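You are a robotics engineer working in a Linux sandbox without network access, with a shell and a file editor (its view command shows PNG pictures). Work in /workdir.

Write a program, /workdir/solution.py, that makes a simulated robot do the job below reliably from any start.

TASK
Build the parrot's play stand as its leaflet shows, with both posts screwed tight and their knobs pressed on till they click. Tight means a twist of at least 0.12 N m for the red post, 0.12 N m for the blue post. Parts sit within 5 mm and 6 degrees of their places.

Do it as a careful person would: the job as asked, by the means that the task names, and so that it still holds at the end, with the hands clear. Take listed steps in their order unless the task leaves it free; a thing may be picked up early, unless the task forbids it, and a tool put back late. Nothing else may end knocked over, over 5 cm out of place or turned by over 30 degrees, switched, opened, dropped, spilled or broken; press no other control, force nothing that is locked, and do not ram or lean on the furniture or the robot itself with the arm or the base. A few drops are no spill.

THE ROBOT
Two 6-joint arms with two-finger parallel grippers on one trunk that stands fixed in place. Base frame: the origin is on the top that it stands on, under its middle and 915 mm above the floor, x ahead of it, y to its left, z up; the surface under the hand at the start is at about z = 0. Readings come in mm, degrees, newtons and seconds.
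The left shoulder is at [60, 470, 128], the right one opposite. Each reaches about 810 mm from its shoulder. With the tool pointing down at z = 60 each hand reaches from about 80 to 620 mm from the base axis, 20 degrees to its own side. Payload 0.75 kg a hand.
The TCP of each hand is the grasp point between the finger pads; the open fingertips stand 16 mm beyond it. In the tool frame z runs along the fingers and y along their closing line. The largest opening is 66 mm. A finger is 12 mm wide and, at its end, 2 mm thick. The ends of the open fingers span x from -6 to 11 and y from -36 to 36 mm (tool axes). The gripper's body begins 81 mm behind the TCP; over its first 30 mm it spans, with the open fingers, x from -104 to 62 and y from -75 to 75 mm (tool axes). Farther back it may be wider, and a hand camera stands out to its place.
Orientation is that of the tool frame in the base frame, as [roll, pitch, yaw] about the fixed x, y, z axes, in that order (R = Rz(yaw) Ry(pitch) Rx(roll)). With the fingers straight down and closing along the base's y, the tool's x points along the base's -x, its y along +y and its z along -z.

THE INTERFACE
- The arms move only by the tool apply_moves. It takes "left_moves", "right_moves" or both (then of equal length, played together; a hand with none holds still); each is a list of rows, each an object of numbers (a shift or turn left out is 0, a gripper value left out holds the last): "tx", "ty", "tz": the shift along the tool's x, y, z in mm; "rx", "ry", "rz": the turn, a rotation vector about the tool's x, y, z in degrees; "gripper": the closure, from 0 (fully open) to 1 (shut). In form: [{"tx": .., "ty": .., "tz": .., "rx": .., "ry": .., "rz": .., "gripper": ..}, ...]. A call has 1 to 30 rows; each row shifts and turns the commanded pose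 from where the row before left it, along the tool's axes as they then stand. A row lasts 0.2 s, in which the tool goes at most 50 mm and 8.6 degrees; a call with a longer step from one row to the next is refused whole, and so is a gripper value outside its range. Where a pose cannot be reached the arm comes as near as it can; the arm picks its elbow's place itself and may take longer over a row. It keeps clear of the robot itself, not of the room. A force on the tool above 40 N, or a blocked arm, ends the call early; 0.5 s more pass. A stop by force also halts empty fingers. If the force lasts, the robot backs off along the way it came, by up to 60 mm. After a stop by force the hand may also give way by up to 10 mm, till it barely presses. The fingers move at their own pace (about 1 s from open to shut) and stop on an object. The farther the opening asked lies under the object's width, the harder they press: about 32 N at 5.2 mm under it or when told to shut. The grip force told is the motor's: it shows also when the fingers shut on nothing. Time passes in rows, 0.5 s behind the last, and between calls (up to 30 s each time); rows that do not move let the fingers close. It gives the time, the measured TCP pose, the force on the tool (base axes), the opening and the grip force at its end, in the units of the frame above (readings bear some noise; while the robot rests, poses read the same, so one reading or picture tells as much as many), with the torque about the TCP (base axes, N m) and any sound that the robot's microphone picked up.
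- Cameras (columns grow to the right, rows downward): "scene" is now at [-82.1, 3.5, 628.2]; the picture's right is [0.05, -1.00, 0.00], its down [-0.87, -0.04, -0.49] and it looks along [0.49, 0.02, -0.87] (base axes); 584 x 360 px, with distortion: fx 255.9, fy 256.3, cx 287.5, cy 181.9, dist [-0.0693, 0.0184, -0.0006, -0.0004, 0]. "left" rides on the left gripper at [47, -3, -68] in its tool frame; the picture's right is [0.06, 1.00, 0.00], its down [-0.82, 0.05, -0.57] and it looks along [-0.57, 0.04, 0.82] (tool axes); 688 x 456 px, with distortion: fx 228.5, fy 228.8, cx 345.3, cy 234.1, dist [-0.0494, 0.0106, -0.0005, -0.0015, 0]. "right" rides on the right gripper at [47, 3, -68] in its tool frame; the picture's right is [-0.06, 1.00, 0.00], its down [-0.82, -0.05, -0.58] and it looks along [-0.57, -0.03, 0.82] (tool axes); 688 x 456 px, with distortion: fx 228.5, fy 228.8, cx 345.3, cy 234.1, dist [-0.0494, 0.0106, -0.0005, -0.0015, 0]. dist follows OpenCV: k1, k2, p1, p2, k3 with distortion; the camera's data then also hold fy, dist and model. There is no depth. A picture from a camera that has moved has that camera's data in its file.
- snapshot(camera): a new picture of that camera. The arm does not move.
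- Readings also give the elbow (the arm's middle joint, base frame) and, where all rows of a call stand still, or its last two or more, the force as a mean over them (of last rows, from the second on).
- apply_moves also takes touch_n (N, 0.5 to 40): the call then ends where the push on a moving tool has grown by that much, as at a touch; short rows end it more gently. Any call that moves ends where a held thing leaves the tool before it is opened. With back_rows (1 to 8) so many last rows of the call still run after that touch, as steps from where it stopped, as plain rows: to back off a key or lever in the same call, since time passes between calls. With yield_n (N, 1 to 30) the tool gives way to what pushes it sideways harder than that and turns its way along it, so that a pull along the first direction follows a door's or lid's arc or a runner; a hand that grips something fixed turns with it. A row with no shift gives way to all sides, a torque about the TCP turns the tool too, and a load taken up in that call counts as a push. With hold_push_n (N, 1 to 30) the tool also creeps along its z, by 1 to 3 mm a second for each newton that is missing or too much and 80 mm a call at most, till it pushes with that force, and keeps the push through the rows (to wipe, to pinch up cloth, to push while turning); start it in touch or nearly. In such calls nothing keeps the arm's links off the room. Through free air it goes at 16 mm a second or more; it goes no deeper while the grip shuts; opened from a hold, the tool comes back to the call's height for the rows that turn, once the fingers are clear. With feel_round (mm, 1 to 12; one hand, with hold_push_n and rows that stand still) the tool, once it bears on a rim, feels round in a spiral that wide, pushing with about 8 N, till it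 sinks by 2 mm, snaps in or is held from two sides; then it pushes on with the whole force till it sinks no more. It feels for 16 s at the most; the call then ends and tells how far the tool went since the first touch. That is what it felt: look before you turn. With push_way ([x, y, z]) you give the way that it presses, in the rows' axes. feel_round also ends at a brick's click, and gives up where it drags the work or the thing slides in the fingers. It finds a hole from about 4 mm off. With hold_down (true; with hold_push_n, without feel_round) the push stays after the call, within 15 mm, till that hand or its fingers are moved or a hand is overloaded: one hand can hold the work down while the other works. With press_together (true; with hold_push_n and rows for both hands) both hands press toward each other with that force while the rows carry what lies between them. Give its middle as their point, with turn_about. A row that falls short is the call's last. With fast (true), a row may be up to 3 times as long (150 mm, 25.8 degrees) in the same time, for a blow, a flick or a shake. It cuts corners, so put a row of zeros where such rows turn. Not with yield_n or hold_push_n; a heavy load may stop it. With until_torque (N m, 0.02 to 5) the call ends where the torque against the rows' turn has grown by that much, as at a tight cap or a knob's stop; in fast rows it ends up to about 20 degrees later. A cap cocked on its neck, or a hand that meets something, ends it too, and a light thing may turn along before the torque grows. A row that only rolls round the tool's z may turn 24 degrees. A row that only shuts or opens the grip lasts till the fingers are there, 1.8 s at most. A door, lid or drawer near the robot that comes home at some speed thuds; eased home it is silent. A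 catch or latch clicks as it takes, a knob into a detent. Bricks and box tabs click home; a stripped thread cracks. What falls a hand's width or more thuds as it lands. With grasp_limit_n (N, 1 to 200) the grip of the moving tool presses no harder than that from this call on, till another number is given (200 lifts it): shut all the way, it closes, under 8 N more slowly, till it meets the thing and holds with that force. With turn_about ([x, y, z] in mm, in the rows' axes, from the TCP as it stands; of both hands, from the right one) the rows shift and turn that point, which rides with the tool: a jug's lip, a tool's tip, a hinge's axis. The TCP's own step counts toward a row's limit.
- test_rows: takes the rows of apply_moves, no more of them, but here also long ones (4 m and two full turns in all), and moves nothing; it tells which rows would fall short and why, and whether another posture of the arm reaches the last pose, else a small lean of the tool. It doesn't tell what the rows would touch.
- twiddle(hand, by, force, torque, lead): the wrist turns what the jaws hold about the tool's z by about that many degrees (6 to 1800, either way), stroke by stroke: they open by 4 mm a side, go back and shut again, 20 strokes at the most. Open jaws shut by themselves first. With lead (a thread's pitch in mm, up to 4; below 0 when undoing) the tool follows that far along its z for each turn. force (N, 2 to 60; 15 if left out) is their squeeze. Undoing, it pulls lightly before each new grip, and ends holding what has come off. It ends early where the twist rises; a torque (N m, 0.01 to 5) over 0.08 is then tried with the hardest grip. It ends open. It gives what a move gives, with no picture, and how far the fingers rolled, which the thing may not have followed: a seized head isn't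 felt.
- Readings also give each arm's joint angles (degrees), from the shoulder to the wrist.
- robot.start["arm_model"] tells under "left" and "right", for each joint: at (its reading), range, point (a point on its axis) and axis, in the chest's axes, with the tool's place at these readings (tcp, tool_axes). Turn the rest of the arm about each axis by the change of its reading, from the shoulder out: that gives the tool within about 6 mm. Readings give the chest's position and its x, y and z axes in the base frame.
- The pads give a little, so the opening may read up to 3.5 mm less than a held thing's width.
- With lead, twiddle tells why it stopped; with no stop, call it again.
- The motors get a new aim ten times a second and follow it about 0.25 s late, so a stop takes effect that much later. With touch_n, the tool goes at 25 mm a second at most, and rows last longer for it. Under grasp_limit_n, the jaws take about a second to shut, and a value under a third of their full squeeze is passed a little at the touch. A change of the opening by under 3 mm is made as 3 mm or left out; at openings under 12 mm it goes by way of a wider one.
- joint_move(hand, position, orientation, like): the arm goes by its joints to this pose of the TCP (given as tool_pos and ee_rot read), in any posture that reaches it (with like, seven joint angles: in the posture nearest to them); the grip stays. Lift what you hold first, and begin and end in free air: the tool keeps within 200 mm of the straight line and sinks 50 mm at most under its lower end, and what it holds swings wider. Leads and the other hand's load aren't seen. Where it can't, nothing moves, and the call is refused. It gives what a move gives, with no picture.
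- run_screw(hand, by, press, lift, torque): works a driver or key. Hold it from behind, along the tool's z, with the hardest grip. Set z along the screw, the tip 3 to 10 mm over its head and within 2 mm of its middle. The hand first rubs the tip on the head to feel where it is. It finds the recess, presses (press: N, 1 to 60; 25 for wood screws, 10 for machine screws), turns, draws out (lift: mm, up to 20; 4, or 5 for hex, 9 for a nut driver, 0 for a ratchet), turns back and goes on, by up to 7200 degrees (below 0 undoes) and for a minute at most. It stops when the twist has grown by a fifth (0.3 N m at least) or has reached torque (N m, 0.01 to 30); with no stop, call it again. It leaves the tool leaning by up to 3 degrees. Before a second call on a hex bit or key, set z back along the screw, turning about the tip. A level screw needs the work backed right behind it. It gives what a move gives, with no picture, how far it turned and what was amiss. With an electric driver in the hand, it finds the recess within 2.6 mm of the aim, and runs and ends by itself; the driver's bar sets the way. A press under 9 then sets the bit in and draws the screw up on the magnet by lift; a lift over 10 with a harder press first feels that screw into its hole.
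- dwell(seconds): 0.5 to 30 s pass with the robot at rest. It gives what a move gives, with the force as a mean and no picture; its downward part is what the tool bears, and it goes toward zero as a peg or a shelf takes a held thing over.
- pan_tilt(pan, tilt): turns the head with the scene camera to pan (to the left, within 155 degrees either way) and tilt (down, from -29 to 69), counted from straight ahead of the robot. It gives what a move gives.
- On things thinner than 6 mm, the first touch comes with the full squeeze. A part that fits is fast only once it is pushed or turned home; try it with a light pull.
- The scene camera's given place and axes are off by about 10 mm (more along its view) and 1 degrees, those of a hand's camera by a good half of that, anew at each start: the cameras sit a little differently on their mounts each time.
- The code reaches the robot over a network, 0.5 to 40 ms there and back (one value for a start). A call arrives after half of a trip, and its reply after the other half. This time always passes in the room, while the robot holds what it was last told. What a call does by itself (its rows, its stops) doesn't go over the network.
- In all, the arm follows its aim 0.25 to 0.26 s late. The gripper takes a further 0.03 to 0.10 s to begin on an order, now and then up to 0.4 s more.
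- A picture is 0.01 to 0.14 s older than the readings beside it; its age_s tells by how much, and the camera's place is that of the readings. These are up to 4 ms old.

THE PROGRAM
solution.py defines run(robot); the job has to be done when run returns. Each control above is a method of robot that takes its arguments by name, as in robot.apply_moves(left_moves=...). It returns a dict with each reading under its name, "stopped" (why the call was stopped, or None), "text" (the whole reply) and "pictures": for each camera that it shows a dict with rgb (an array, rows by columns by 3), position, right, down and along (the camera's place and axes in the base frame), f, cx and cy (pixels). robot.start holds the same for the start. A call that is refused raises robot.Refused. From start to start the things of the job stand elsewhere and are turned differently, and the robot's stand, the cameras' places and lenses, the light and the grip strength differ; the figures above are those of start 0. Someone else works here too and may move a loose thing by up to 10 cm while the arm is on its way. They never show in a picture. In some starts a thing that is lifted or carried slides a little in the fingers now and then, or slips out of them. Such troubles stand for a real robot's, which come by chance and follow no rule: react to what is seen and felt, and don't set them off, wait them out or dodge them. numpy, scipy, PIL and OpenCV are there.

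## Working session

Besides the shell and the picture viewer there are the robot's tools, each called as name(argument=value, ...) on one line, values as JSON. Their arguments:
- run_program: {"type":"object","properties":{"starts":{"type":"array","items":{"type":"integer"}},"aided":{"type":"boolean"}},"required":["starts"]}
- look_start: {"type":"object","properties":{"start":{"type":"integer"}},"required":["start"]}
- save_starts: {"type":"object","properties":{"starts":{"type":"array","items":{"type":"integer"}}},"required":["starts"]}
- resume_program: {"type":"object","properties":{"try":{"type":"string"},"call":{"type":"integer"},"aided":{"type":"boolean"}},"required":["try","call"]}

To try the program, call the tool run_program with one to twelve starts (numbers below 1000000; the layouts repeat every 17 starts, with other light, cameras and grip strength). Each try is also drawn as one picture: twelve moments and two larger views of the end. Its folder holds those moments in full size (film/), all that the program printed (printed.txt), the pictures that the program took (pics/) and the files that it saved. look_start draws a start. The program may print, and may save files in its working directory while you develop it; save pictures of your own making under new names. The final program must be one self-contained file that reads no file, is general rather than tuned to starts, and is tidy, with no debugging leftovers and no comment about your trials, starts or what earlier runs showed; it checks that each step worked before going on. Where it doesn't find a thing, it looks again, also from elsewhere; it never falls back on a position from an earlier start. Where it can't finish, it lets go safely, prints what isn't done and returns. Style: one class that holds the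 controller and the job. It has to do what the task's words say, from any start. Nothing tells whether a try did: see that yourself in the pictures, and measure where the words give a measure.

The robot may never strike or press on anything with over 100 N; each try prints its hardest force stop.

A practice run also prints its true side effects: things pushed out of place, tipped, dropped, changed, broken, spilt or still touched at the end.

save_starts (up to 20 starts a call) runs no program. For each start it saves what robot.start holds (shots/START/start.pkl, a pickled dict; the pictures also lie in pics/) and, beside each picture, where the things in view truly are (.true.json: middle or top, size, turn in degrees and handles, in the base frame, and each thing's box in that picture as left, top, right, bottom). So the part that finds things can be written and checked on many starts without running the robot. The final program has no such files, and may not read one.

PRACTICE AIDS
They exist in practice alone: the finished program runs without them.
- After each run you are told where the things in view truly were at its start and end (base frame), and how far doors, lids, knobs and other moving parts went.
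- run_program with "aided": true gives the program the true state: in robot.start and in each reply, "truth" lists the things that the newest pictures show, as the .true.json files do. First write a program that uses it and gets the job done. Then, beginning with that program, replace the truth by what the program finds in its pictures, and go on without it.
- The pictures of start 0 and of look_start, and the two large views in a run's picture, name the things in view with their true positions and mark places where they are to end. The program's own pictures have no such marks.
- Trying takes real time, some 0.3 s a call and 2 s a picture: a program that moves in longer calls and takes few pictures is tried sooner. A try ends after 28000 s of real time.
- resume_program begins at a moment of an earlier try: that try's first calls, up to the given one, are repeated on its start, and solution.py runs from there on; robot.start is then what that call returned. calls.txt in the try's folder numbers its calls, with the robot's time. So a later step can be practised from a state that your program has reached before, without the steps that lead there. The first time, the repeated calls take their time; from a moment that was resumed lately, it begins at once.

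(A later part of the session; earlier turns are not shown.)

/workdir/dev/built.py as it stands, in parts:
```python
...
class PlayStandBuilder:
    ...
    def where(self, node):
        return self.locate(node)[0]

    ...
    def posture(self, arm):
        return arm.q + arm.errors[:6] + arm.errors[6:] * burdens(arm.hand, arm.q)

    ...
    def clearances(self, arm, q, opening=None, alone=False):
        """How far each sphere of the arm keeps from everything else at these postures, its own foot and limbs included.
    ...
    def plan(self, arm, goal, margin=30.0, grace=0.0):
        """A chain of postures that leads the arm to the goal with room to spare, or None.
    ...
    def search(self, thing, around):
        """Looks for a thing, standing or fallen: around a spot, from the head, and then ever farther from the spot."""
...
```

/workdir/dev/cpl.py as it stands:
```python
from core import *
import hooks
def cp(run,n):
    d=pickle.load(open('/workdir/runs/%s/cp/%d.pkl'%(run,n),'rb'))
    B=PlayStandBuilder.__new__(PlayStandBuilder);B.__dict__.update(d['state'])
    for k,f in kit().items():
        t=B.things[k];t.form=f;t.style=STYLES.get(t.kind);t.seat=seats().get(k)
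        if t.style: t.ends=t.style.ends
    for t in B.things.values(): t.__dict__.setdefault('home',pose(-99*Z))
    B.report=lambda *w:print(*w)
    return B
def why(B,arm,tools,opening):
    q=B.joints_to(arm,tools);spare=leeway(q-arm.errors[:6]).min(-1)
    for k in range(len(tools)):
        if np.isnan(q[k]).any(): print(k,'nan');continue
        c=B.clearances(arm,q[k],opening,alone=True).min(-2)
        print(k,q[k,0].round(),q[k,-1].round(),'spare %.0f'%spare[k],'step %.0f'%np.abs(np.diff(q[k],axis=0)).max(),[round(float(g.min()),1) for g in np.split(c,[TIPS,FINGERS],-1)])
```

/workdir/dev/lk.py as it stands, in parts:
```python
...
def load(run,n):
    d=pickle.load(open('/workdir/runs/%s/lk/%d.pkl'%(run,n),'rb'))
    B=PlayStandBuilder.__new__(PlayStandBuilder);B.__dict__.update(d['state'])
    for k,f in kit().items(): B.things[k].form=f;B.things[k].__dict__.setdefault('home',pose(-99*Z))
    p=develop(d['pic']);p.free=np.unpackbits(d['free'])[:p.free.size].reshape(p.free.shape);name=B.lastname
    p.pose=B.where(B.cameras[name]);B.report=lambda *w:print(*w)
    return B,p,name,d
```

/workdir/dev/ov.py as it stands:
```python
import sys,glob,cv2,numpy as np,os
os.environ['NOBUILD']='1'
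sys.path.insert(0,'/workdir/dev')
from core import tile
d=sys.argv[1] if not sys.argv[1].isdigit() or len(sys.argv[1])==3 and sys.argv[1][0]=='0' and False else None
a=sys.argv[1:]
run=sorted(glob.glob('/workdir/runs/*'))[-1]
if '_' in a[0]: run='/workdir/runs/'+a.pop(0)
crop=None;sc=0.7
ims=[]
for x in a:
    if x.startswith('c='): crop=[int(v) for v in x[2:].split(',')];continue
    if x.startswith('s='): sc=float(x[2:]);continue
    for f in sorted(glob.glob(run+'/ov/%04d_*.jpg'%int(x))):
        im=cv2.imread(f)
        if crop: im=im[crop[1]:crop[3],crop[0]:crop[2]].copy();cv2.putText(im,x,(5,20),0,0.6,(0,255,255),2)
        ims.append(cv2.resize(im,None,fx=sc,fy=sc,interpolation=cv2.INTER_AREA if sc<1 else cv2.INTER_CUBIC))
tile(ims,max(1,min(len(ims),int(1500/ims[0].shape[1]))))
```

run_program(starts=[90,91,92,93,94,95,96,98,99,100,101,102], aided=true)

```text
start 90: the program ran to its end; ended at 940 s after 682 calls; force stops 0; side effects: none; picture: runs/063_start90/film.png
truly, at the start (base frame, mm): play stand base middle [267.0, -90.0, 18.0], turned -90.0 degrees; ladder side middle [340.0, -383.0, 72.0], turned 0.0 degrees; ladder side middle [400.0, -383.0, 72.0], turned 0.0 degrees; ladder rung middle [240.0, -329.0, 12.0], turned -90.0 degrees; ladder rung middle [240.0, -389.0, 12.0], turned -90.0 degrees; ladder rung middle [240.0, -449.0, 12.0], turned -90.0 degrees; ladder rung middle [240.0, -509.0, 12.0], turned -90.0 degrees; treat cup middle [155.0, 323.0, 22.0], turned -88.0 degrees; treat cup middle [159.0, 233.0, 22.0], turned -88.0 degrees; yellow chew ring middle [380.0, -503.0, 13.0], turned -90.0 degrees; green chew ring middle [243.0, 202.0, 13.0], turned -88.0 degrees; perch middle [251.0, 140.0, 14.0],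 turned 2.0 degrees; red post middle [328.0, 331.0, 111.0], turned -88.0 degrees; red knob middle [239.0, 337.0, 18.0], turned -88.0 degrees; blue post middle [331.0, 256.0, 111.0], turned -88.0 degrees; blue knob middle [242.0, 275.0, 18.0], turned -88.0 degrees
truly, at the end (base frame, mm): play stand base middle [263.0, -87.0, 18.0], turned -90.0 degrees; ladder side middle [233.0, -41.0, 77.0], turned -90.0 degrees; ladder side middle [233.0, -132.0, 77.0], turned -90.0 degrees; ladder rung middle [180.0, -87.0, 52.0], turned 0.0 degrees; ladder rung middle [250.0, -87.0, 108.0], turned 0.0 degrees; ladder rung middle [216.0, -87.0, 80.0], turned 0.0 degrees; ladder rung middle [286.0, -87.0, 136.0], turned 0.0 degrees; treat cup middle [209.0, 14.0, 43.0], turned -103.0 degrees; treat cup middle [207.0, -187.0, 43.0], turned -73.0 degrees; yellow chew ring middle [336.0, 22.0, 34.0], turned -128.0 degrees; green chew ring middle [334.0, -194.0, 34.0], turned 137.0 degrees; perch middle [335.0, -87.0, 195.0], turned -90.0 degrees; red post middle [335.0, 21.0, 115.0], turned -37.0 degrees; red knob middle [335.0, 21.0, 218.0], turned -149.0 degrees; blue post middle [334.0, -195.0, 115.0], turned 148.0 degrees; blue knob middle [334.0, -195.0, 218.0], turned -149.0 degrees
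truly, parts that move: second island drawer slides from 0 (shut) to 400 (open) mm: 0 at the start, 0 to 0 on the way, 0 at the end
The play stand is built.

start 91: the program ran to its end; ended at 927 s after 678 calls; force stops 0; side effects: none; picture: runs/063_start91/film.png
truly, at the start (base frame, mm): play stand base middle [267.0, -90.0, 18.0], turned -90.0 degrees; ladder side middle [354.0, -366.0, 72.0], turned 17.0 degrees; ladder side middle [411.0, -349.0, 72.0], turned 17.0 degrees; ladder rung middle [243.0, -344.0, 12.0], turned -73.0 degrees; ladder rung middle [260.0, -401.0, 12.0], turned -73.0 degrees; ladder rung middle [278.0, -459.0, 12.0], turned -73.0 degrees; ladder rung middle [295.0, -516.0, 12.0], turned -73.0 degrees; treat cup middle [159.0, 308.0, 22.0], turned -91.0 degrees; treat cup middle [158.0, 218.0, 22.0], turned -91.0 degrees; yellow chew ring middle [427.0, -469.0, 13.0], turned -73.0 degrees; green chew ring middle [241.0, 182.0, 13.0], turned -91.0 degrees; perch middle [245.0, 120.0, 14.0], turned -1.0 degrees; red post middle [332.0, 306.0, 111.0], turned -91.0 degrees; red knob middle [244.0, 317.0, 18.0], turned -91.0 degrees; blue post middle [331.0, 231.0, 111.0], turned -91.0 degrees; blue knob middle [244.0, 255.0, 18.0], turned -91.0 degrees
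truly, at the end (base frame, mm): play stand base middle [262.0, -86.0, 18.0], turned -89.0 degrees; ladder side middle [233.0, -132.0, 77.0], turned -89.0 degrees; ladder side middle [231.0, -42.0, 77.0], turned -89.0 degrees; ladder rung middle [179.0, -87.0, 52.0], turned 1.0 degrees; ladder rung middle [284.0, -87.0, 136.0], turned 1.0 degrees; ladder rung middle [249.0, -86.0, 108.0], turned 1.0 degrees; ladder rung middle [214.0, -87.0, 80.0], turned 1.0 degrees; treat cup middle [206.0, 14.0, 43.0], turned -105.0 degrees; treat cup middle [207.0, -187.0, 43.0], turned -61.0 degrees; yellow chew ring middle [332.0, 23.0, 34.0], turned -104.0 degrees; green chew ring middle [335.0, -192.0, 34.0], turned 134.0 degrees; perch middle [334.0, -85.0, 195.0], turned -89.0 degrees; red post middle [332.0, 23.0, 115.0], turned -38.0 degrees; red knob middle [332.0, 23.0, 218.0], turned -106.0 degrees; blue post middle [335.0, -193.0, 115.0], turned -105.0 degrees; blue knob middle [335.0, -193.0, 218.0], turned -149.0 degrees
truly, parts that move: second island drawer slides from 0 (shut) to 400 (open) mm: 0 at the start, 0 to 0 on the way, 0 at the end
Trouble with the blue post: the left arm finds no clear way
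The play stand is built.

start 92: the program ran to its end; ended at 897 s after 687 calls; force stops 0; side effects: none; picture: runs/063_start92/film.png
truly, at the start (base frame, mm): play stand base middle [285.0, -91.0, 18.0], turned -91.0 degrees; ladder side middle [358.0, -364.0, 72.0], turned 0.0 degrees; ladder side middle [418.0, -363.0, 72.0], turned 0.0 degrees; ladder rung middle [258.0, -310.0, 12.0], turned -90.0 degrees; ladder rung middle [258.0, -370.0, 12.0], turned -90.0 degrees; ladder rung middle [258.0, -430.0, 12.0], turned -90.0 degrees; ladder rung middle [258.0, -490.0, 12.0], turned -90.0 degrees; treat cup middle [171.0, 336.0, 22.0], turned -100.0 degrees; treat cup middle [155.0, 247.0, 22.0], turned -100.0 degrees; yellow chew ring middle [398.0, -483.0, 13.0], turned -90.0 degrees; green chew ring middle [231.0, 198.0, 13.0], turned -100.0 degrees; perch middle [225.0, 136.0, 14.0], turned -10.0 degrees; red post middle [341.0, 306.0, 111.0], turned -100.0 degrees; red knob middle [256.0, 331.0, 18.0], turned -100.0 degrees; blue post middle [328.0, 232.0, 111.0], turned -100.0 degrees; blue knob middle [245.0, 270.0, 18.0], turned -100.0 degrees
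truly, at the end (base frame, mm): play stand base middle [280.0, -89.0, 18.0], turned -90.0 degrees; ladder side middle [250.0, -44.0, 77.0], turned -90.0 degrees; ladder side middle [250.0, -135.0, 77.0], turned -90.0 degrees; ladder rung middle [232.0, -89.0, 80.0], turned 0.0 degrees; ladder rung middle [197.0, -89.0, 52.0], turned 0.0 degrees; ladder rung middle [303.0, -91.0, 136.0], turned 0.0 degrees; ladder rung middle [268.0, -91.0, 108.0], turned 0.0 degrees; treat cup middle [226.0, 13.0, 43.0], turned -130.0 degrees; treat cup middle [224.0, -190.0, 43.0], turned -85.0 degrees; yellow chew ring middle [353.0, 19.0, 34.0], turned -131.0 degrees; green chew ring middle [352.0, -197.0, 34.0], turned 121.0 degrees; perch middle [352.0, -89.0, 195.0], turned -90.0 degrees; red post middle [353.0, 19.0, 115.0], turned -43.0 degrees; red knob middle [353.0, 19.0, 218.0], turned -131.0 degrees; blue post middle [352.0, -197.0, 115.0], turned 121.0 degrees; blue knob middle [352.0, -197.0, 218.0], turned -144.0 degrees
The play stand is built.

start 93: the program ran to its end; ended at 977 s after 738 calls; force stops 0; side effects: none; picture: runs/063_start93/film.png
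truly, at the start (base frame, mm): play stand base middle [267.0, -90.0, 18.0], turned -90.0 degrees; ladder side middle [350.0, -372.0, 72.0], turned 4.0 degrees; ladder side middle [410.0, -368.0, 72.0], turned 4.0 degrees; ladder rung middle [246.0, -325.0, 12.0], turned -86.0 degrees; ladder rung middle [250.0, -385.0, 12.0], turned -86.0 degrees; ladder rung middle [254.0, -445.0, 12.0], turned -86.0 degrees; ladder rung middle [258.0, -504.0, 12.0], turned -86.0 degrees; treat cup middle [173.0, 318.0, 22.0], turned -85.0 degrees; treat cup middle [180.0, 228.0, 22.0], turned -85.0 degrees; yellow chew ring middle [397.0, -489.0, 13.0], turned -86.0 degrees; green chew ring middle [265.0, 200.0, 13.0], turned -85.0 degrees; perch middle [275.0, 138.0, 14.0], turned 5.0 degrees; red post middle [345.0, 332.0, 111.0], turned -85.0 degrees; red knob middle [256.0, 335.0, 18.0], turned -85.0 degrees; blue post middle [351.0, 257.0, 111.0], turned -85.0 degrees; blue knob middle [261.0, 273.0, 18.0], turned -85.0 degrees
truly, at the end (base frame, mm): play stand base middle [260.0, -91.0, 18.0], turned -92.0 degrees; ladder side middle [228.0, -136.0, 77.0], turned -92.0 degrees; ladder side middle [232.0, -45.0, 77.0], turned -92.0 degrees; ladder rung middle [177.0, -88.0, 52.0], turned -2.0 degrees; ladder rung middle [282.0, -94.0, 136.0], turned -2.0 degrees; ladder rung middle [212.0, -89.0, 80.0], turned -2.0 degrees; ladder rung middle [247.0, -92.0, 108.0], turned -2.0 degrees; treat cup middle [200.0, -192.0, 43.0], turned -117.0 degrees; treat cup middle [209.0, 12.0, 43.0], turned -102.0 degrees; yellow chew ring middle [338.0, 13.0, 34.0], turned -130.0 degrees; green chew ring middle [327.0, -202.0, 34.0], turned 138.0 degrees; perch middle [332.0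, -95.0, 195.0], turned -93.0 degrees; red post middle [337.0, 13.0, 115.0], turned -27.0 degrees; red knob middle [337.0, 13.0, 218.0], turned -114.0 degrees; blue post middle [327.0, -202.0, 115.0], turned 150.0 degrees; blue knob middle [327.0, -202.0, 218.0], turned -147.0 degrees
The play stand is built.

start 94: the program ran to its end; ended at 946 s after 705 calls; force stops 0; side effects: none; picture: runs/063_start94/film.png
truly, at the start (base frame, mm): play stand base middle [267.0, -90.0, 18.0], turned -90.0 degrees; ladder side middle [342.0, -345.0, 72.0], turned -1.0 degrees; ladder side middle [402.0, -347.0, 72.0], turned -1.0 degrees; ladder rung middle [244.0, -289.0, 12.0], turned -91.0 degrees; ladder rung middle [242.0, -349.0, 12.0], turned -91.0 degrees; ladder rung middle [241.0, -409.0, 12.0], turned -91.0 degrees; ladder rung middle [239.0, -469.0, 12.0], turned -91.0 degrees; treat cup middle [172.0, 305.0, 22.0], turned -90.0 degrees; treat cup middle [172.0, 215.0, 22.0], turned -90.0 degrees; yellow chew ring middle [379.0, -466.0, 13.0], turned -91.0 degrees; green chew ring middle [255.0, 180.0, 13.0], turned -90.0 degrees; perch middle [260.0, 118.0, 14.0], turned 0.0 degrees; red post middle [345.0, 306.0, 111.0], turned -90.0 degrees; red knob middle [257.0, 315.0, 18.0], turned -90.0 degrees; blue post middle [345.0, 231.0, 111.0], turned -90.0 degrees; blue knob middle [257.0, 253.0, 18.0], turned -90.0 degrees
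truly, at the end (base frame, mm): play stand base middle [265.0, -87.0, 18.0], turned -90.0 degrees; ladder side middle [235.0, -42.0, 77.0], turned -90.0 degrees; ladder side middle [235.0, -132.0, 77.0], turned -89.0 degrees; ladder rung middle [217.0, -87.0, 81.0], turned 0.0 degrees; ladder rung middle [182.0, -88.0, 52.0], turned 0.0 degrees; ladder rung middle [253.0, -88.0, 108.0], turned 0.0 degrees; ladder rung middle [288.0, -87.0, 136.0], turned 1.0 degrees; treat cup middle [210.0, 14.0, 43.0], turned -105.0 degrees; treat cup middle [210.0, -188.0, 43.0], turned -60.0 degrees; yellow chew ring middle [336.0, 22.0, 34.0], turned -126.0 degrees; green chew ring middle [338.0, -194.0, 34.0], turned 135.0 degrees; perch middle [337.0, -87.0, 195.0], turned -89.0 degrees; red post middle [336.0, 22.0, 115.0], turned -48.0 degrees; red knob middle [336.0, 22.0, 218.0], turned -103.0 degrees; blue post middle [338.0, -194.0, 115.0], turned -103.0 degrees; blue knob middle [338.0, -194.0, 218.0], turned -133.0 degrees
The play stand is built.

start 95: the program ran to its end; ended at 998 s after 718 calls; force stops 0; side effects: none; picture: runs/063_start95/film.png
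truly, at the start (base frame, mm): play stand base middle [261.0, -89.0, 18.0], turned -89.0 degrees; ladder side middle [364.0, -372.0, 72.0], turned -7.0 degrees; ladder side middle [424.0, -380.0, 72.0], turned -7.0 degrees; ladder rung middle [272.0, -306.0, 12.0], turned -97.0 degrees; ladder rung middle [264.0, -365.0, 12.0], turned -97.0 degrees; ladder rung middle [257.0, -425.0, 12.0], turned -97.0 degrees; ladder rung middle [249.0, -485.0, 12.0], turned -97.0 degrees; treat cup middle [190.0, 316.0, 22.0], turned -97.0 degrees; treat cup middle [179.0, 226.0, 22.0], turned -97.0 degrees; yellow chew ring middle [389.0, -497.0, 13.0], turned -97.0 degrees; green chew ring middle [257.0, 181.0, 13.0], turned -97.0 degrees; perch middle [254.0, 119.0, 14.0], turned -7.0 degrees; red post middle [362.0, 294.0, 111.0], turned -97.0 degrees; red knob middle [276.0, 315.0, 18.0], turned -97.0 degrees; blue post middle [353.0, 220.0, 111.0], turned -97.0 degrees; blue knob middle [268.0, 253.0, 18.0], turned -97.0 degrees
truly, at the end (base frame, mm): play stand base middle [257.0, -86.0, 18.0], turned -89.0 degrees; ladder side middle [226.0, -41.0, 77.0], turned -89.0 degrees; ladder side middle [229.0, -131.0, 77.0], turned -89.0 degrees; ladder rung middle [175.0, -87.0, 52.0], turned 2.0 degrees; ladder rung middle [210.0, -86.0, 80.0], turned 2.0 degrees; ladder rung middle [245.0, -86.0, 108.0], turned 2.0 degrees; ladder rung middle [280.0, -83.0, 136.0], turned 2.0 degrees; treat cup middle [200.0, 16.0, 43.0], turned -125.0 degrees; treat cup middle [205.0, -188.0, 43.0], turned -125.0 degrees; yellow chew ring middle [326.0, 23.0, 34.0], turned -140.0 degrees; green chew ring middle [331.0, -191.0, 34.0], turned 129.0 degrees; perch middle [329.0,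 -84.0, 195.0], turned -89.0 degrees; red post middle [327.0, 24.0, 115.0], turned -76.0 degrees; red knob middle [327.0, 24.0, 218.0], turned -129.0 degrees; blue post middle [332.0, -192.0, 115.0], turned -105.0 degrees; blue knob middle [332.0, -192.0, 218.0], turned -143.0 degrees
Trouble with the cup 2: a part has been moved
The play stand is built.

start 96: the program ran to its end; ended at 574 s after 396 calls; force stops 0; side effects: gym perch is still touched; picture: runs/063_start96/film.png
truly, at the start (base frame, mm): play stand base middle [267.0, -91.0, 18.0], turned -89.0 degrees; ladder side middle [355.0, -372.0, 72.0], turned 4.0 degrees; ladder side middle [415.0, -368.0, 72.0], turned 4.0 degrees; ladder rung middle [252.0, -326.0, 12.0], turned -86.0 degrees; ladder rung middle [256.0, -386.0, 12.0], turned -86.0 degrees; ladder rung middle [261.0, -446.0, 12.0], turned -86.0 degrees; ladder rung middle [265.0, -505.0, 12.0], turned -86.0 degrees; treat cup middle [197.0, 327.0, 22.0], turned -93.0 degrees; treat cup middle [193.0, 237.0, 22.0], turned -93.0 degrees; yellow chew ring middle [404.0, -489.0, 13.0], turned -86.0 degrees; green chew ring middle [275.0, 199.0, 13.0], turned -93.0 degrees; perch middle [277.0, 136.0, 14.0], turned -3.0 degrees; red post middle [370.0, 319.0, 111.0], turned -93.0 degrees; red knob middle [283.0, 333.0, 18.0], turned -93.0 degrees; blue post middle [367.0, 244.0, 111.0], turned -93.0 degrees; blue knob middle [280.0, 271.0, 18.0], turned -93.0 degrees
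truly, at the end (base frame, mm): play stand base middle [262.0, -92.0, 18.0], turned -90.0 degrees; ladder side middle [355.0, -372.0, 72.0], turned 4.0 degrees; ladder side middle [415.0, -368.0, 72.0], turned 4.0 degrees; ladder rung middle [252.0, -326.0, 12.0], turned -86.0 degrees; ladder rung middle [256.0, -386.0, 12.0], turned -86.0 degrees; ladder rung middle [261.0, -446.0, 12.0], turned -86.0 degrees; ladder rung middle [265.0, -505.0, 12.0], turned -86.0 degrees; treat cup middle [198.0, 327.0, 22.0], turned -93.0 degrees; treat cup middle [194.0, 237.0, 22.0], turned -93.0 degrees; green chew ring middle [333.0, -200.0, 34.0], turned -155.0 degrees; perch middle [347.0, -82.0, 264.0], turned -89.0 degrees; red post middle [335.0, 16.0, 115.0], turned -59.0 degrees; blue post middle [334.0, -200.0, 115.0], turned -113.0 degrees; cocoa packet middle [511.0, -34.0, 10.0], turned -98.0 degrees; sugar packet middle [520.0, 31.0, 10.0], turned -98.0 degrees; box of mints middle [587.0, -29.0, 33.0], turned -98.0 degrees
Trouble with the perch: the perch has slipped out of the fingers
Trouble with the perch: the perch has turned too far in the fingers
Trouble with the perch: the left arm finds no clear way
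Trouble with the perch: the left arm finds no clear way
Trouble with the perch: the left arm finds no clear way
Trouble with the perch: the left arm finds no clear way
Trouble with the perch: the left arm finds no clear way
Trouble with the perch: the left arm finds no clear way
Giving up: the perch could not be put in its place
the left arm finds no clear way
Not done: perch, red knob, blue knob, side 1, side 2, rung 1, rung 2, rung 3, rung 4, cup 1, cup 2

start 98: the program ran to its end; ended at 936 s after 696 calls; force stops 0; side effects: none; picture: runs/063_start98/film.png
truly, at the start (base frame, mm): play stand base middle [267.0, -90.0, 18.0], turned -90.0 degrees; ladder side middle [343.0, -355.0, 72.0], turned 2.0 degrees; ladder side middle [403.0, -353.0, 72.0], turned 2.0 degrees; ladder rung middle [241.0, -304.0, 12.0], turned -88.0 degrees; ladder rung middle [243.0, -364.0, 12.0], turned -88.0 degrees; ladder rung middle [245.0, -424.0, 12.0], turned -88.0 degrees; ladder rung middle [248.0, -484.0, 12.0], turned -88.0 degrees; treat cup middle [144.0, 309.0, 22.0], turned -84.0 degrees; treat cup middle [154.0, 219.0, 22.0], turned -84.0 degrees; yellow chew ring middle [387.0, -473.0, 13.0], turned -88.0 degrees; green chew ring middle [240.0, 194.0, 13.0], turned -84.0 degrees; perch middle [252.0, 133.0, 14.0], turned 6.0 degrees; red post middle [316.0, 328.0, 111.0], turned -84.0 degrees; red knob middle [227.0, 328.0, 18.0], turned -84.0 degrees; blue post middle [324.0, 253.0, 111.0], turned -84.0 degrees; blue knob middle [234.0, 266.0, 18.0], turned -84.0 degrees
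truly, at the end (base frame, mm): play stand base middle [263.0, -92.0, 18.0], turned -92.0 degrees; ladder side middle [234.0, -46.0, 77.0], turned -92.0 degrees; ladder side middle [232.0, -136.0, 77.0], turned -92.0 degrees; ladder rung middle [180.0, -90.0, 52.0], turned -2.0 degrees; ladder rung middle [215.0, -90.0, 80.0], turned -1.0 degrees; ladder rung middle [285.0, -92.0, 136.0], turned -2.0 degrees; ladder rung middle [250.0, -92.0, 108.0], turned -1.0 degrees; treat cup middle [211.0, 12.0, 43.0], turned -100.0 degrees; treat cup middle [206.0, -191.0, 43.0], turned -70.0 degrees; yellow chew ring middle [337.0, 15.0, 34.0], turned -115.0 degrees; green chew ring middle [331.0, -201.0, 34.0], turned 155.0 degrees; perch middle [336.0, -93.0, 195.0], turned -92.0 degrees; red post middle [338.0, 14.0, 115.0], turned -28.0 degrees; red knob middle [338.0, 14.0, 218.0], turned -74.0 degrees; blue post middle [332.0, -202.0, 115.0], turned 139.0 degrees; blue knob middle [332.0, -202.0, 218.0], turned -147.0 degrees
The play stand is built.

start 99: the program ran to its end; ended at 954 s after 694 calls; force stops 0; side effects: none; picture: runs/063_start99/film.png
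truly, at the start (base frame, mm): play stand base middle [267.0, -90.0, 18.0], turned -90.0 degrees; ladder side middle [368.0, -375.0, 72.0], turned 11.0 degrees; ladder side middle [427.0, -364.0, 72.0], turned 11.0 degrees; ladder rung middle [259.0, -341.0, 12.0], turned -79.0 degrees; ladder rung middle [271.0, -400.0, 12.0], turned -79.0 degrees; ladder rung middle [282.0, -459.0, 12.0], turned -79.0 degrees; ladder rung middle [293.0, -517.0, 12.0], turned -79.0 degrees; treat cup middle [162.0, 304.0, 22.0], turned -90.0 degrees; treat cup middle [162.0, 214.0, 22.0], turned -90.0 degrees; yellow chew ring middle [429.0, -486.0, 13.0], turned -79.0 degrees; green chew ring middle [245.0, 179.0, 13.0], turned -90.0 degrees; perch middle [250.0, 117.0, 14.0], turned 0.0 degrees; red post middle [335.0, 304.0, 111.0], turned -90.0 degrees; red knob middle [247.0, 314.0, 18.0], turned -90.0 degrees; blue post middle [335.0, 229.0, 111.0], turned -90.0 degrees; blue knob middle [247.0, 252.0, 18.0], turned -90.0 degrees
truly, at the end (base frame, mm): play stand base middle [264.0, -90.0, 18.0], turned -91.0 degrees; ladder side middle [235.0, -45.0, 77.0], turned -91.0 degrees; ladder side middle [233.0, -135.0, 77.0], turned -91.0 degrees; ladder rung middle [181.0, -89.0, 52.0], turned -1.0 degrees; ladder rung middle [216.0, -90.0, 80.0], turned -1.0 degrees; ladder rung middle [252.0, -90.0, 108.0], turned 0.0 degrees; ladder rung middle [286.0, -90.0, 136.0], turned -1.0 degrees; treat cup middle [209.0, -193.0, 43.0], turned -90.0 degrees; treat cup middle [211.0, 13.0, 43.0], turned -105.0 degrees; yellow chew ring middle [337.0, 18.0, 34.0], turned -80.0 degrees; green chew ring middle [333.0, -200.0, 34.0], turned 135.0 degrees; perch middle [335.0,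 -91.0, 195.0], turned -91.0 degrees; red post middle [337.0, 17.0, 115.0], turned -22.0 degrees; red knob middle [337.0, 17.0, 218.0], turned -105.0 degrees; blue post middle [334.0, -199.0, 115.0], turned -105.0 degrees; blue knob middle [334.0, -199.0, 218.0], turned -150.0 degrees
The play stand is built.

start 100: the program ran to its end; ended at 929 s after 684 calls; force stops 0; side effects: none; picture: runs/063_start100/film.png
truly, at the start (base frame, mm): play stand base middle [267.0, -90.0, 18.0], turned -90.0 degrees; ladder side middle [361.0, -371.0, 72.0], turned -3.0 degrees; ladder side middle [421.0, -375.0, 72.0], turned -3.0 degrees; ladder rung middle [264.0, -312.0, 12.0], turned -93.0 degrees; ladder rung middle [261.0, -372.0, 12.0], turned -93.0 degrees; ladder rung middle [258.0, -432.0, 12.0], turned -93.0 degrees; ladder rung middle [255.0, -492.0, 12.0], turned -93.0 degrees; treat cup middle [186.0, 328.0, 22.0], turned -99.0 degrees; treat cup middle [172.0, 240.0, 22.0], turned -99.0 degrees; yellow chew ring middle [395.0, -493.0, 13.0], turned -93.0 degrees; green chew ring middle [249.0, 192.0, 13.0], turned -99.0 degrees; perch middle [244.0, 130.0, 14.0], turned -9.0 degrees; red post middle [357.0, 301.0, 111.0], turned -99.0 degrees; red knob middle [272.0, 325.0, 18.0], turned -99.0 degrees; blue post middle [346.0, 227.0, 111.0], turned -99.0 degrees; blue knob middle [262.0, 264.0, 18.0], turned -99.0 degrees
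truly, at the end (base frame, mm): play stand base middle [262.0, -85.0, 18.0], turned -89.0 degrees; ladder side middle [232.0, -41.0, 77.0], turned -89.0 degrees; ladder side middle [233.0, -131.0, 77.0], turned -89.0 degrees; ladder rung middle [180.0, -86.0, 52.0], turned 1.0 degrees; ladder rung middle [285.0, -86.0, 136.0], turned 1.0 degrees; ladder rung middle [250.0, -85.0, 108.0], turned 1.0 degrees; ladder rung middle [215.0, -86.0, 80.0], turned 1.0 degrees; treat cup middle [207.0, 15.0, 43.0], turned -128.0 degrees; treat cup middle [209.0, -187.0, 43.0], turned -68.0 degrees; yellow chew ring middle [332.0, 24.0, 34.0], turned -91.0 degrees; green chew ring middle [335.0, -192.0, 34.0], turned 126.0 degrees; perch middle [334.0, -85.0, 195.0], turned -89.0 degrees; red post middle [333.0, 24.0, 115.0], turned -42.0 degrees; red knob middle [333.0, 24.0, 218.0], turned -129.0 degrees; blue post middle [336.0, -192.0, 115.0], turned -103.0 degrees; blue knob middle [336.0, -192.0, 218.0], turned -145.0 degrees
truly, parts that move: second island drawer slides from 0 (shut) to 400 (open) mm: 0 at the start, 0 to 0 on the way, 0 at the end
The play stand is built.

start 101: the program ran to its end; ended at 959 s after 680 calls; force stops 0; side effects: none; picture: runs/063_start101/film.png
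truly, at the start (base frame, mm): play stand base middle [267.0, -90.0, 18.0], turned -90.0 degrees; ladder side middle [339.0, -372.0, 72.0], turned 15.0 degrees; ladder side middle [397.0, -356.0, 72.0], turned 15.0 degrees; ladder rung middle [228.0, -345.0, 12.0], turned -75.0 degrees; ladder rung middle [244.0, -403.0, 12.0], turned -75.0 degrees; ladder rung middle [259.0, -461.0, 12.0], turned -75.0 degrees; ladder rung middle [274.0, -519.0, 12.0], turned -75.0 degrees; treat cup middle [154.0, 306.0, 22.0], turned -83.0 degrees; treat cup middle [165.0, 217.0, 22.0], turned -83.0 degrees; yellow chew ring middle [408.0, -477.0, 13.0], turned -75.0 degrees; green chew ring middle [252.0, 192.0, 13.0], turned -83.0 degrees; perch middle [264.0, 131.0, 14.0], turned 7.0 degrees; red post middle [326.0, 327.0, 111.0], turned -83.0 degrees; red knob middle [237.0, 327.0, 18.0], turned -83.0 degrees; blue post middle [335.0, 253.0, 111.0], turned -83.0 degrees; blue knob middle [245.0, 265.0, 18.0], turned -83.0 degrees
truly, at the end (base frame, mm): play stand base middle [262.0, -87.0, 18.0], turned -91.0 degrees; ladder side middle [231.0, -132.0, 77.0], turned -91.0 degrees; ladder side middle [233.0, -42.0, 77.0], turned -91.0 degrees; ladder rung middle [179.0, -86.0, 52.0], turned -1.0 degrees; ladder rung middle [285.0, -89.0, 136.0], turned -1.0 degrees; ladder rung middle [215.0, -86.0, 80.0], turned -1.0 degrees; ladder rung middle [249.0, -86.0, 108.0], turned -1.0 degrees; treat cup middle [208.0, 14.0, 43.0], turned -99.0 degrees; treat cup middle [206.0, -188.0, 43.0], turned -56.0 degrees; yellow chew ring middle [335.0, 20.0, 34.0], turned -113.0 degrees; green chew ring middle [332.0, -195.0, 34.0], turned 141.0 degrees; perch middle [334.0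, -88.0, 195.0], turned -91.0 degrees; red post middle [335.0, 20.0, 115.0], turned -38.0 degrees; red knob middle [335.0, 20.0, 218.0], turned -112.0 degrees; blue post middle [332.0, -196.0, 115.0], turned 153.0 degrees; blue knob middle [332.0, -196.0, 218.0], turned -148.0 degrees
The play stand is built.

start 102: the program ran to its end; ended at 1016 s after 767 calls; force stops 0; side effects: none; picture: runs/063_start102/film.png
truly, at the start (base frame, mm): play stand base middle [263.0, -74.0, 18.0], turned -173.0 degrees; ladder side middle [358.0, -336.0, 72.0], turned 15.0 degrees; ladder side middle [416.0, -321.0, 72.0], turned 15.0 degrees; ladder rung middle [247.0, -310.0, 12.0], turned -75.0 degrees; ladder rung middle [263.0, -368.0, 12.0], turned -75.0 degrees; ladder rung middle [278.0, -426.0, 12.0], turned -75.0 degrees; ladder rung middle [294.0, -484.0, 12.0], turned -75.0 degrees; treat cup middle [191.0, 311.0, 22.0], turned -91.0 degrees; treat cup middle [190.0, 221.0, 22.0], turned -91.0 degrees; yellow chew ring middle [427.0, -442.0, 13.0], turned -75.0 degrees; green chew ring middle [273.0, 185.0, 13.0], turned -91.0 degrees; perch middle [277.0, 123.0, 14.0], turned -1.0 degrees; red post middle [364.0, 309.0, 111.0], turned -91.0 degrees; red knob middle [276.0, 320.0, 18.0], turned -91.0 degrees; blue post middle [363.0, 234.0, 111.0], turned -91.0 degrees; blue knob middle [276.0, 258.0, 18.0], turned -91.0 degrees
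truly, at the end (base frame, mm): play stand base middle [254.0, -77.0, 18.0], turned -175.0 degrees; ladder side middle [297.0, -43.0, 77.0], turned -175.0 degrees; ladder side middle [207.0, -52.0, 77.0], turned -175.0 degrees; ladder rung middle [250.0, -31.0, 80.0], turned -85.0 degrees; ladder rung middle [246.0, 4.0, 52.0], turned -84.0 degrees; ladder rung middle [256.0, -100.0, 136.0], turned -85.0 degrees; ladder rung middle [253.0, -66.0, 108.0], turned -84.0 degrees; treat cup middle [146.0, -32.0, 43.0], turned -55.0 degrees; treat cup middle [351.0, -14.0, 43.0], turned -160.0 degrees; yellow chew ring middle [368.0, -139.0, 34.0], turned -174.0 degrees; green chew ring middle [152.0, -159.0, 34.0], turned 103.0 degrees; perch middle [262.0, -149.0, 195.0], turned 5.0 degrees; red post middle [369.0, -139.0, 115.0], turned -10.0 degrees; red knob middle [369.0, -139.0, 218.0], turned -115.0 degrees; blue post middle [154.0, -159.0, 115.0], turned 55.0 degrees; blue knob middle [154.0, -159.0, 218.0], turned -55.0 degrees
truly, parts that move: second island drawer slides from 0 (shut) to 400 (open) mm: 0 at the start, 0 to 0 on the way, 0 at the end
Trouble with the green ring: a part has been moved
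Trouble with the red knob: the red knob cannot be put there as it is held
The play stand is built.
```

```bash
cd /workdir; grep -v "  look\|  miss" runs/063_start96/out.txt | cut -c1-170 | awk '$1>=270' | head -70
```

```text
 270   378 rim [-1.39  0.8  -1.39  0.8   0.64  3.71 -5.1 ] -5.1
 274   381 left at [ -0.35  -0.1   -0.21  -0.05   0.24 -90.  ] 0.8 35.29
 274   381 CHECKPOINT DONE green ring real 555
 275   381 scene bb:85/260 rk:100/19 bk:100/19 pp:89/112 s1:89/64 s2:84/69 r1:0/0 r2:0/0 r3:0/0 r4:0/0 c1:87/43 c2:97/44
 275   381 way perch 3.32 right [ 2.5   3.37 17.34]
 279   395 scene bb:87/259 rk:100/19 bk:100/19 pp:84/60 s1:76/25 s2:0/0 r1:81/32 r2:0/0 r3:87/7 r4:0/0 c1:89/43 c2:83/44
 280   395 right bb:100/38 rk:97/36 bk:100/41 pp:91/131 s1:0/0 s2:0/0 r1:0/0 r2:0/0 r3:0/0 r4:0/0 c1:88/20 c2:0/0
 282   397 at hand 0.95 158.38
 289   402 gripped perch 16.2 26.8
 291   404 in hand [-0.67 -0.03  2.43 -0.18 -0.47  0.1 ]
 292   404    TEXT apply_moves heard: thud | stopped in row 7 (right hand): the held thing left the tool; the commanded pose is now the measured one
 292   408 TROUBLE the perch has slipped out of the fingers
 292   408 CHECKPOINT trouble real 587
 299   420   cand perch left 0.96 [315.27 122.84   2.5 ] 0.76 189
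 299   420   cand perch left 0.96 [312.19 114.38  14.5 ] 0.8 157
 301   423   cand perch left 0.87 [325.89 115.59   2.5 ] 0.57 179
 301   423   cand perch left 0.87 [322.81 107.13  14.5 ] 0.65 152
 301   423   cand perch left 0.54 [245.89  55.59  26.  ] 0.17 193
 301   423   cand perch left 0.54 [245.89  64.59  38.  ] 0.31 170
 301   423   cand perch left 0.54 [281.89  55.59  26.  ] 0.09 185
 302   423 scene bb:84/313 rk:100/19 bk:100/19 pp:38/97 s1:86/79 s2:89/84 r1:86/44 r2:68/43 r3:88/44 r4:81/43 c1:89/43 c2:93/44
 302   423 way perch 4.97 left [-0.73 -9.11 10.94]
 304   426 scene bb:84/313 rk:100/19 bk:100/19 pp:43/97 s1:88/79 s2:87/84 r1:87/44 r2:71/43 r3:83/44 r4:75/43 c1:89/43 c2:95/44
 305   426 left bb:91/280 rk:0/0 bk:0/0 pp:79/135 s1:65/18 s2:56/27 r1:67/49 r2:54/20 r3:79/28 r4:66/24 c1:0/0 c2:0/0
 307   428 at hand 0.69 134.19
 316   435    TRUTH perch [315. 121.  22.] -21.0 21
 316   436 gripped perch 16.2 26.9
 318   438 in hand [ 1.62  0.7   2.51  0.07 -0.56 -0.53]
 320   445 slid [-0.23 -0.71 -0.69  0.29  0.36  0.76] 0.77 103.65
 320   445 CHECKPOINT hover real 637
 323   448   aim [ 6.45 -5.2  -5.85 -4.87  0.03 -0.33 13.37] 8.29
 326   450   aim [ 3.09 -0.28  2.01 -0.28 -0.01 -0.2   5.03] 3.1
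 329   452   aim [ 3.24 -1.08 -1.73 -1.02 -1.77  1.98  8.55] 3.41
 332   454   aim [1.93 0.58 4.35 0.62 0.51 0.22 5.03] 4.4
 335   456   aim [ 1.4  -0.22 -0.32 -0.23 -0.65  2.77  7.63] 1.42
 338   457   aim [ 2.02  0.25  3.53  0.27  0.14 -0.5   5.58] 3.54
 341   459   aim [ 1.23  0.27 -0.16  0.26 -0.43  1.96  6.55] 1.26
 344   460   aim [ 2.11 -0.42  2.51 -0.43 -0.75 -0.03  6.88] 2.55
 347   462 rim [3.41 0.24 3.22 0.24 0.08 0.55 4.93] 5.08
 350   466 rim [ 5.85 -0.6   7.74 -0.59  0.27  1.32  3.33] 3.85
 353   467   aim [ 6.68 -2.52 11.02 -2.48 -0.48  1.92  5.43] 11.29
 356   469   aim [ 4.86 -1.04 -1.9  -0.94  0.18  0.17  5.14] 4.97
 359   471   aim [ 5.62 -0.72 -3.29 -0.28 -4.13  1.86 11.68] 5.67
 362   473   aim [ 4.66 -0.14  2.94 -0.15 -0.73  0.71  7.19] 4.66
 365   475   aim [ 5.58 -0.79 -1.25 -0.44 -4.02  3.76 11.54] 5.63
 368   478   aim [ 3.77 -0.76  0.01 -0.75 -1.2   0.57  9.06] 3.85
 371   480   aim [ 3.34 -0.6   1.34 -0.6  -0.45  0.32  7.27] 3.39
 374   482   aim [ 3.8  -1.24 -2.34 -1.05 -3.08  2.69 11.16] 4.0
 377   483 rim [ 4.02  0.65 -2.31  0.74  0.45  3.06  6.23] 7.01
 380   488 rim [ 6.41  0.27 -2.68  0.47 -0.89  3.91  6.45] 8.27
 383   492 rim [ 5.71  1.2  -1.01  1.29  0.51  6.28  5.29] 6.11
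 386   494 TROUBLE the perch has turned too far in the fingers
 386   494 CHECKPOINT trouble real 753
 389   499 TROUBLE the left arm finds no clear way
 389   499 CHECKPOINT trouble real 778
 390   510 TROUBLE the left arm finds no clear way
 390   510 CHECKPOINT trouble real 808
 391   510    TRUTH play stand base [262. -92.  18.] -90.0 0
 391   520 TROUBLE the left arm finds no clear way
 391   520 CHECKPOINT trouble real 834
 392   529 TROUBLE the left arm finds no clear way
 392   529 CHECKPOINT trouble real 884
 393   540 TROUBLE the left arm finds no clear way
 393   540 CHECKPOINT trouble real 914
 394   551 TROUBLE the left arm finds no clear way
 394   551 CHECKPOINT trouble real 945
 396   574 END real 992
```

```bash
cd /workdir; python3 dev/ov.py 063_start96 s=0.62 291 299 301 307 320 326 >/dev/null; python3 - <<'E'
import sys,pickle; sys.path.insert(0,'dev')
from core import *
import hooks,glob
for n in (291,299,307,315,318,320,326,350,383):
    try: d=pickle.load(open('runs/063_start96/lk/%d.pkl'%n,'rb'))
    except: continue
    print(n,[(u['centre'],u['yaw'],u['tilt'],u.get('foot_top_z')) for u in d['truth'] if u['name']=='perch'])
E
```

```text
291 [([278.0, 136.0, 38.0], -3.0, 0, [29.0, 48.0])]
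299 [([315.0, 127.0, 22.0], -21.0, 37, [5.0, 38.0])]
307 [([315.0, 127.0, 22.0], -21.0, 37, [5.0, 38.0])]
315 [([315.0, 127.0, 22.0], -21.0, 37, [5.0, 38.0])]
318 [([315.0, 121.0, 47.0], -21.0, 21, [32.0, 63.0])]
320 [([335.0, -95.0, 238.0], -94.0, 69, [223.0, 254.0])]
326 [([337.0, -92.0, 231.0], -91.0, 69, [216.0, 246.0])]
350 [([341.0, -93.0, 229.0], -90.0, 62, [214.0, 244.0])]
383 [([336.0, -91.0, 231.0], -93.0, 62, [214.0, 247.0])]
```

View /workdir/dev/c.png

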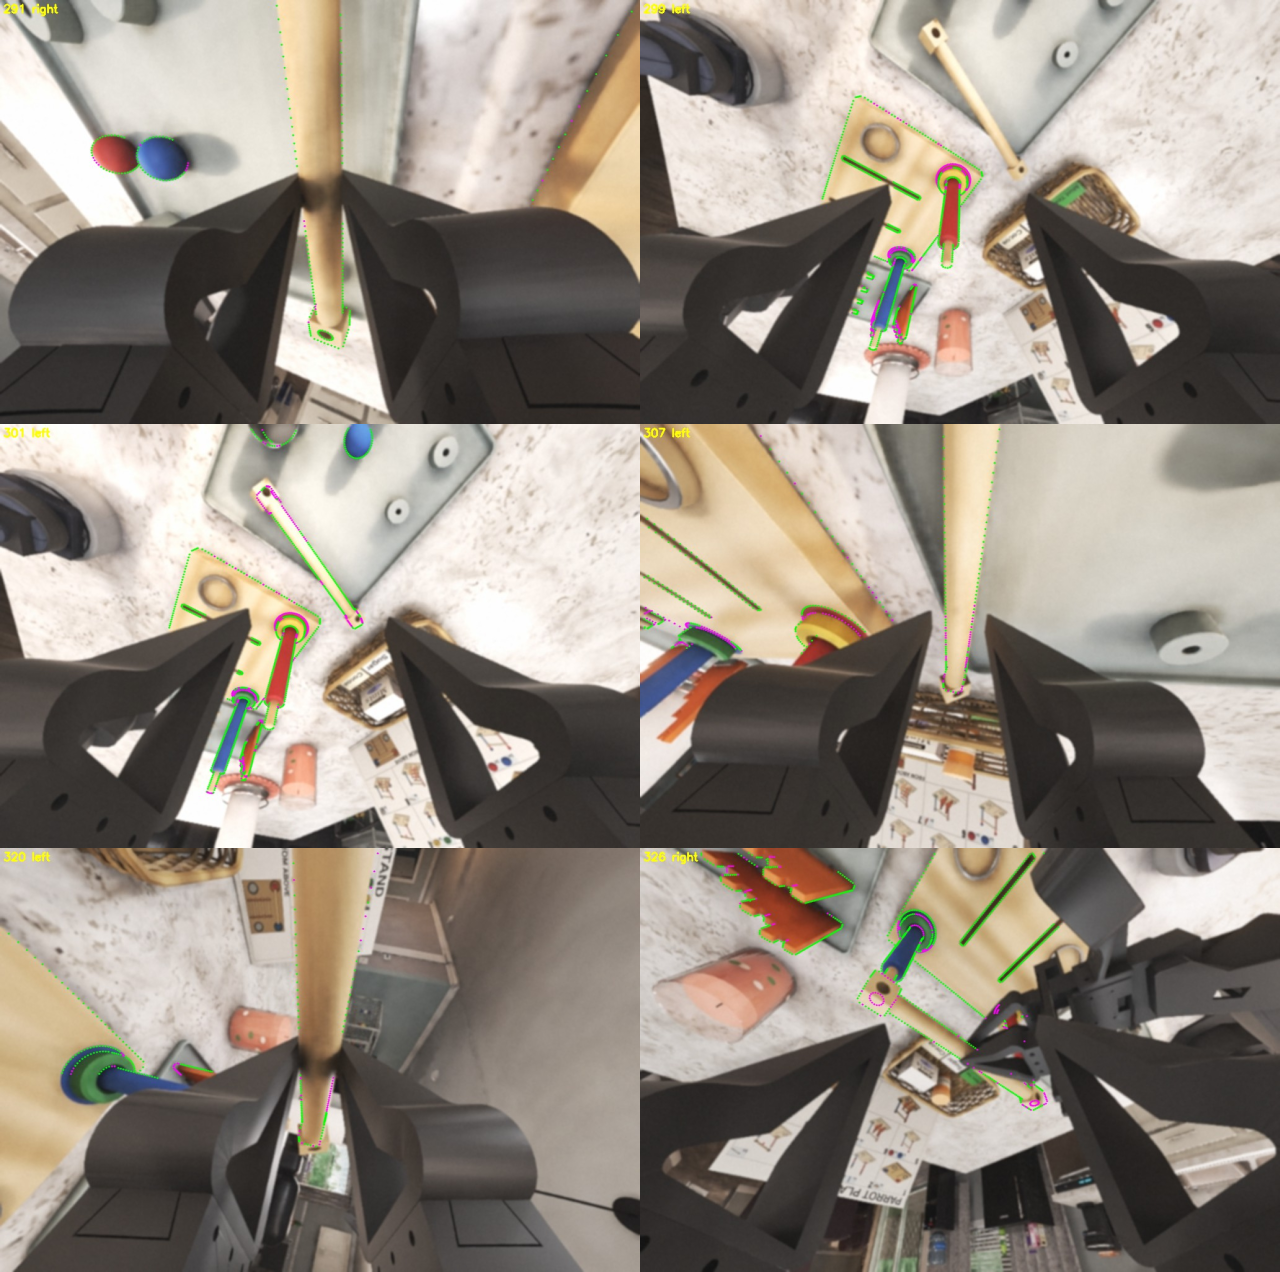

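```bash
cd /workdir; cat > dev/t4.py <<'E'
import sys; sys.path.insert(0,'dev')
from cpl import *
for n in (386,389,394):
    B=cp('063_start96',n);arm=B.arms['left']
    for a in B.arms.values():
        c=B.clearances(a,B.posture(a));print(n,a.hand,B.posture(a).round(),c.min().round(1),c.argmin(),len(c),B.clearances(a,B.posture(a),alone=True).min().round(1))
    rest=np.array([8,-32,100,0,92,0.]);c=B.clearances(arm,rest);print(' rest',c.min(),c.argmin())
    print(' held',gap(np.eye(4),arm.held.place).round(), B.where(arm.held)[:3,3].round())
    t0=time.time();print(' plan',[B.plan(arm,rest,*a) is not None for a in ((),(30,150),(12,150))],time.time()-t0)
    print(' other', B.plan(B.arms['right'],rest*[-1,1,1,1,1,1]) is not None)
E
python3 dev/t4.py; grep -h -E "in hand|slid " runs/0{4,59,63}*/out.txt | wc -l; python3 - <<'E'
import glob,re,numpy as np
for f in sorted(glob.glob('/workdir/runs/0[456]*/out.txt')):
    name='?'
    for l in open(f):
        if ' gripped ' in l: name=' '.join(l.split()[3:-2])
        m=re.search(r'(in hand|slid) \[(.*?)\]',l)
        if m:
            v=np.array(m.group(2).split(),float)
            if np.linalg.norm(v[:3])>5 or np.linalg.norm(v[3:])>5: print(f[14:26],l.split()[0],name,m.group(1),v.round())
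        if 'slipped out' in l and 'TROUBLE' in l or 'slid back' in l and 'TROUBLE' in l: print(f[14:26],l.strip()[:80])
E
```

```text
386 left [-82.  44.  50.  81.  75. -29.] -4.0 77 180 35.0
386 right [ 56.  -1.  70.  -2. 101.  11.] -4.0 10 100 35.0
 rest 35.0 0
 held [  13.   -5.    6.   17. -117. -109.] [335. -91. 230.]
 plan [False, False, False] 15.157824039459229
 other True
389 left [-82.  44.  46.  79.  76. -24.] 15.6 77 180 35.0
389 right [ 56.   5.  49.  -2. 117.  10.] 15.6 2 100 35.0
 rest 35.0 0
 held [  13.   -5.    6.   17. -117. -109.] [338. -88. 255.]
 plan [False, False, False] 10.600448846817017
 other True
394 left [-82.  44.  47.  79.  75. -24.] 12.5 77 180 35.0
394 right [ 57.   5.  48.  -2. 117.  10.] 12.5 2 100 35.0
 rest 35.0 0
 held [  13.   -5.    6.   17. -117. -109.] [343. -85. 258.]
 plan [False, False, False] 9.116410493850708
 other True
834
042_start6/o 24    42 TROUBLE the red post has slipped out of the fingers
042_start7/o 731 cup 2 in hand [4. 0. 4. 1. 1. 0.]
043_start20/ 482 side 2 slid [ 5. -1.  6.  1.  4. -0.]
043_start21/ 371   460 TROUBLE the perch has slipped out of the fingers
043_start21/ 389 perch in hand [-1.  4. -3. -2. -0.  1.]
043_start27/ 185 yellow ring slid [ 4. -0. -5. -0.  0.  0.]
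043_start27/ 510 side 2 slid [ 5. -0.  2.  0.  2.  0.]
043_start28/ 428 side 1 slid [ 3. -0. 10.  0.  4. -0.]
043_start6/o 263 green ring slid [ 4. -0. -3.  0. -0. -0.]
046_start36/ 26    42 TROUBLE the red post has slipped out of the fingers
046_start36/ 153 blue post in hand [13.  0.  4. -0. -9. -0.]
046_start38/ 26    45 TROUBLE the red post has slipped out of the fingers
059_start80/ 528 side 1 slid [ 1. -2.  5.  2. -2. -0.]
059_start88/ 26 red post in hand [29. -0. 13. -0. -5. -0.]
059_start88/ 29    46 TROUBLE the red post has slid back to where it was
059_start88/ 516 side 2 slid [ 2. -0.  8.  0.  3. -0.]
060_start80/ 286   376 TROUBLE the perch has slipped out of the fingers
060_start80/ 310   408 TROUBLE the perch has slipped out of the fingers
063_start94/ 26 red post in hand [11. -0.  4.  0. -1. -0.]
063_start96/ 292   408 TROUBLE the perch has slipped out of the fingers
063_start98/ 238 green ring slid [ 3.  0. -5.  0. -2. -0.]
063_start98/ 380 blue knob slid [-1.  0.  5. -0. -2.  0.]
063_start98/ 453 side 1 slid [ 5. -0.  4.  0.  4. -0.]
```

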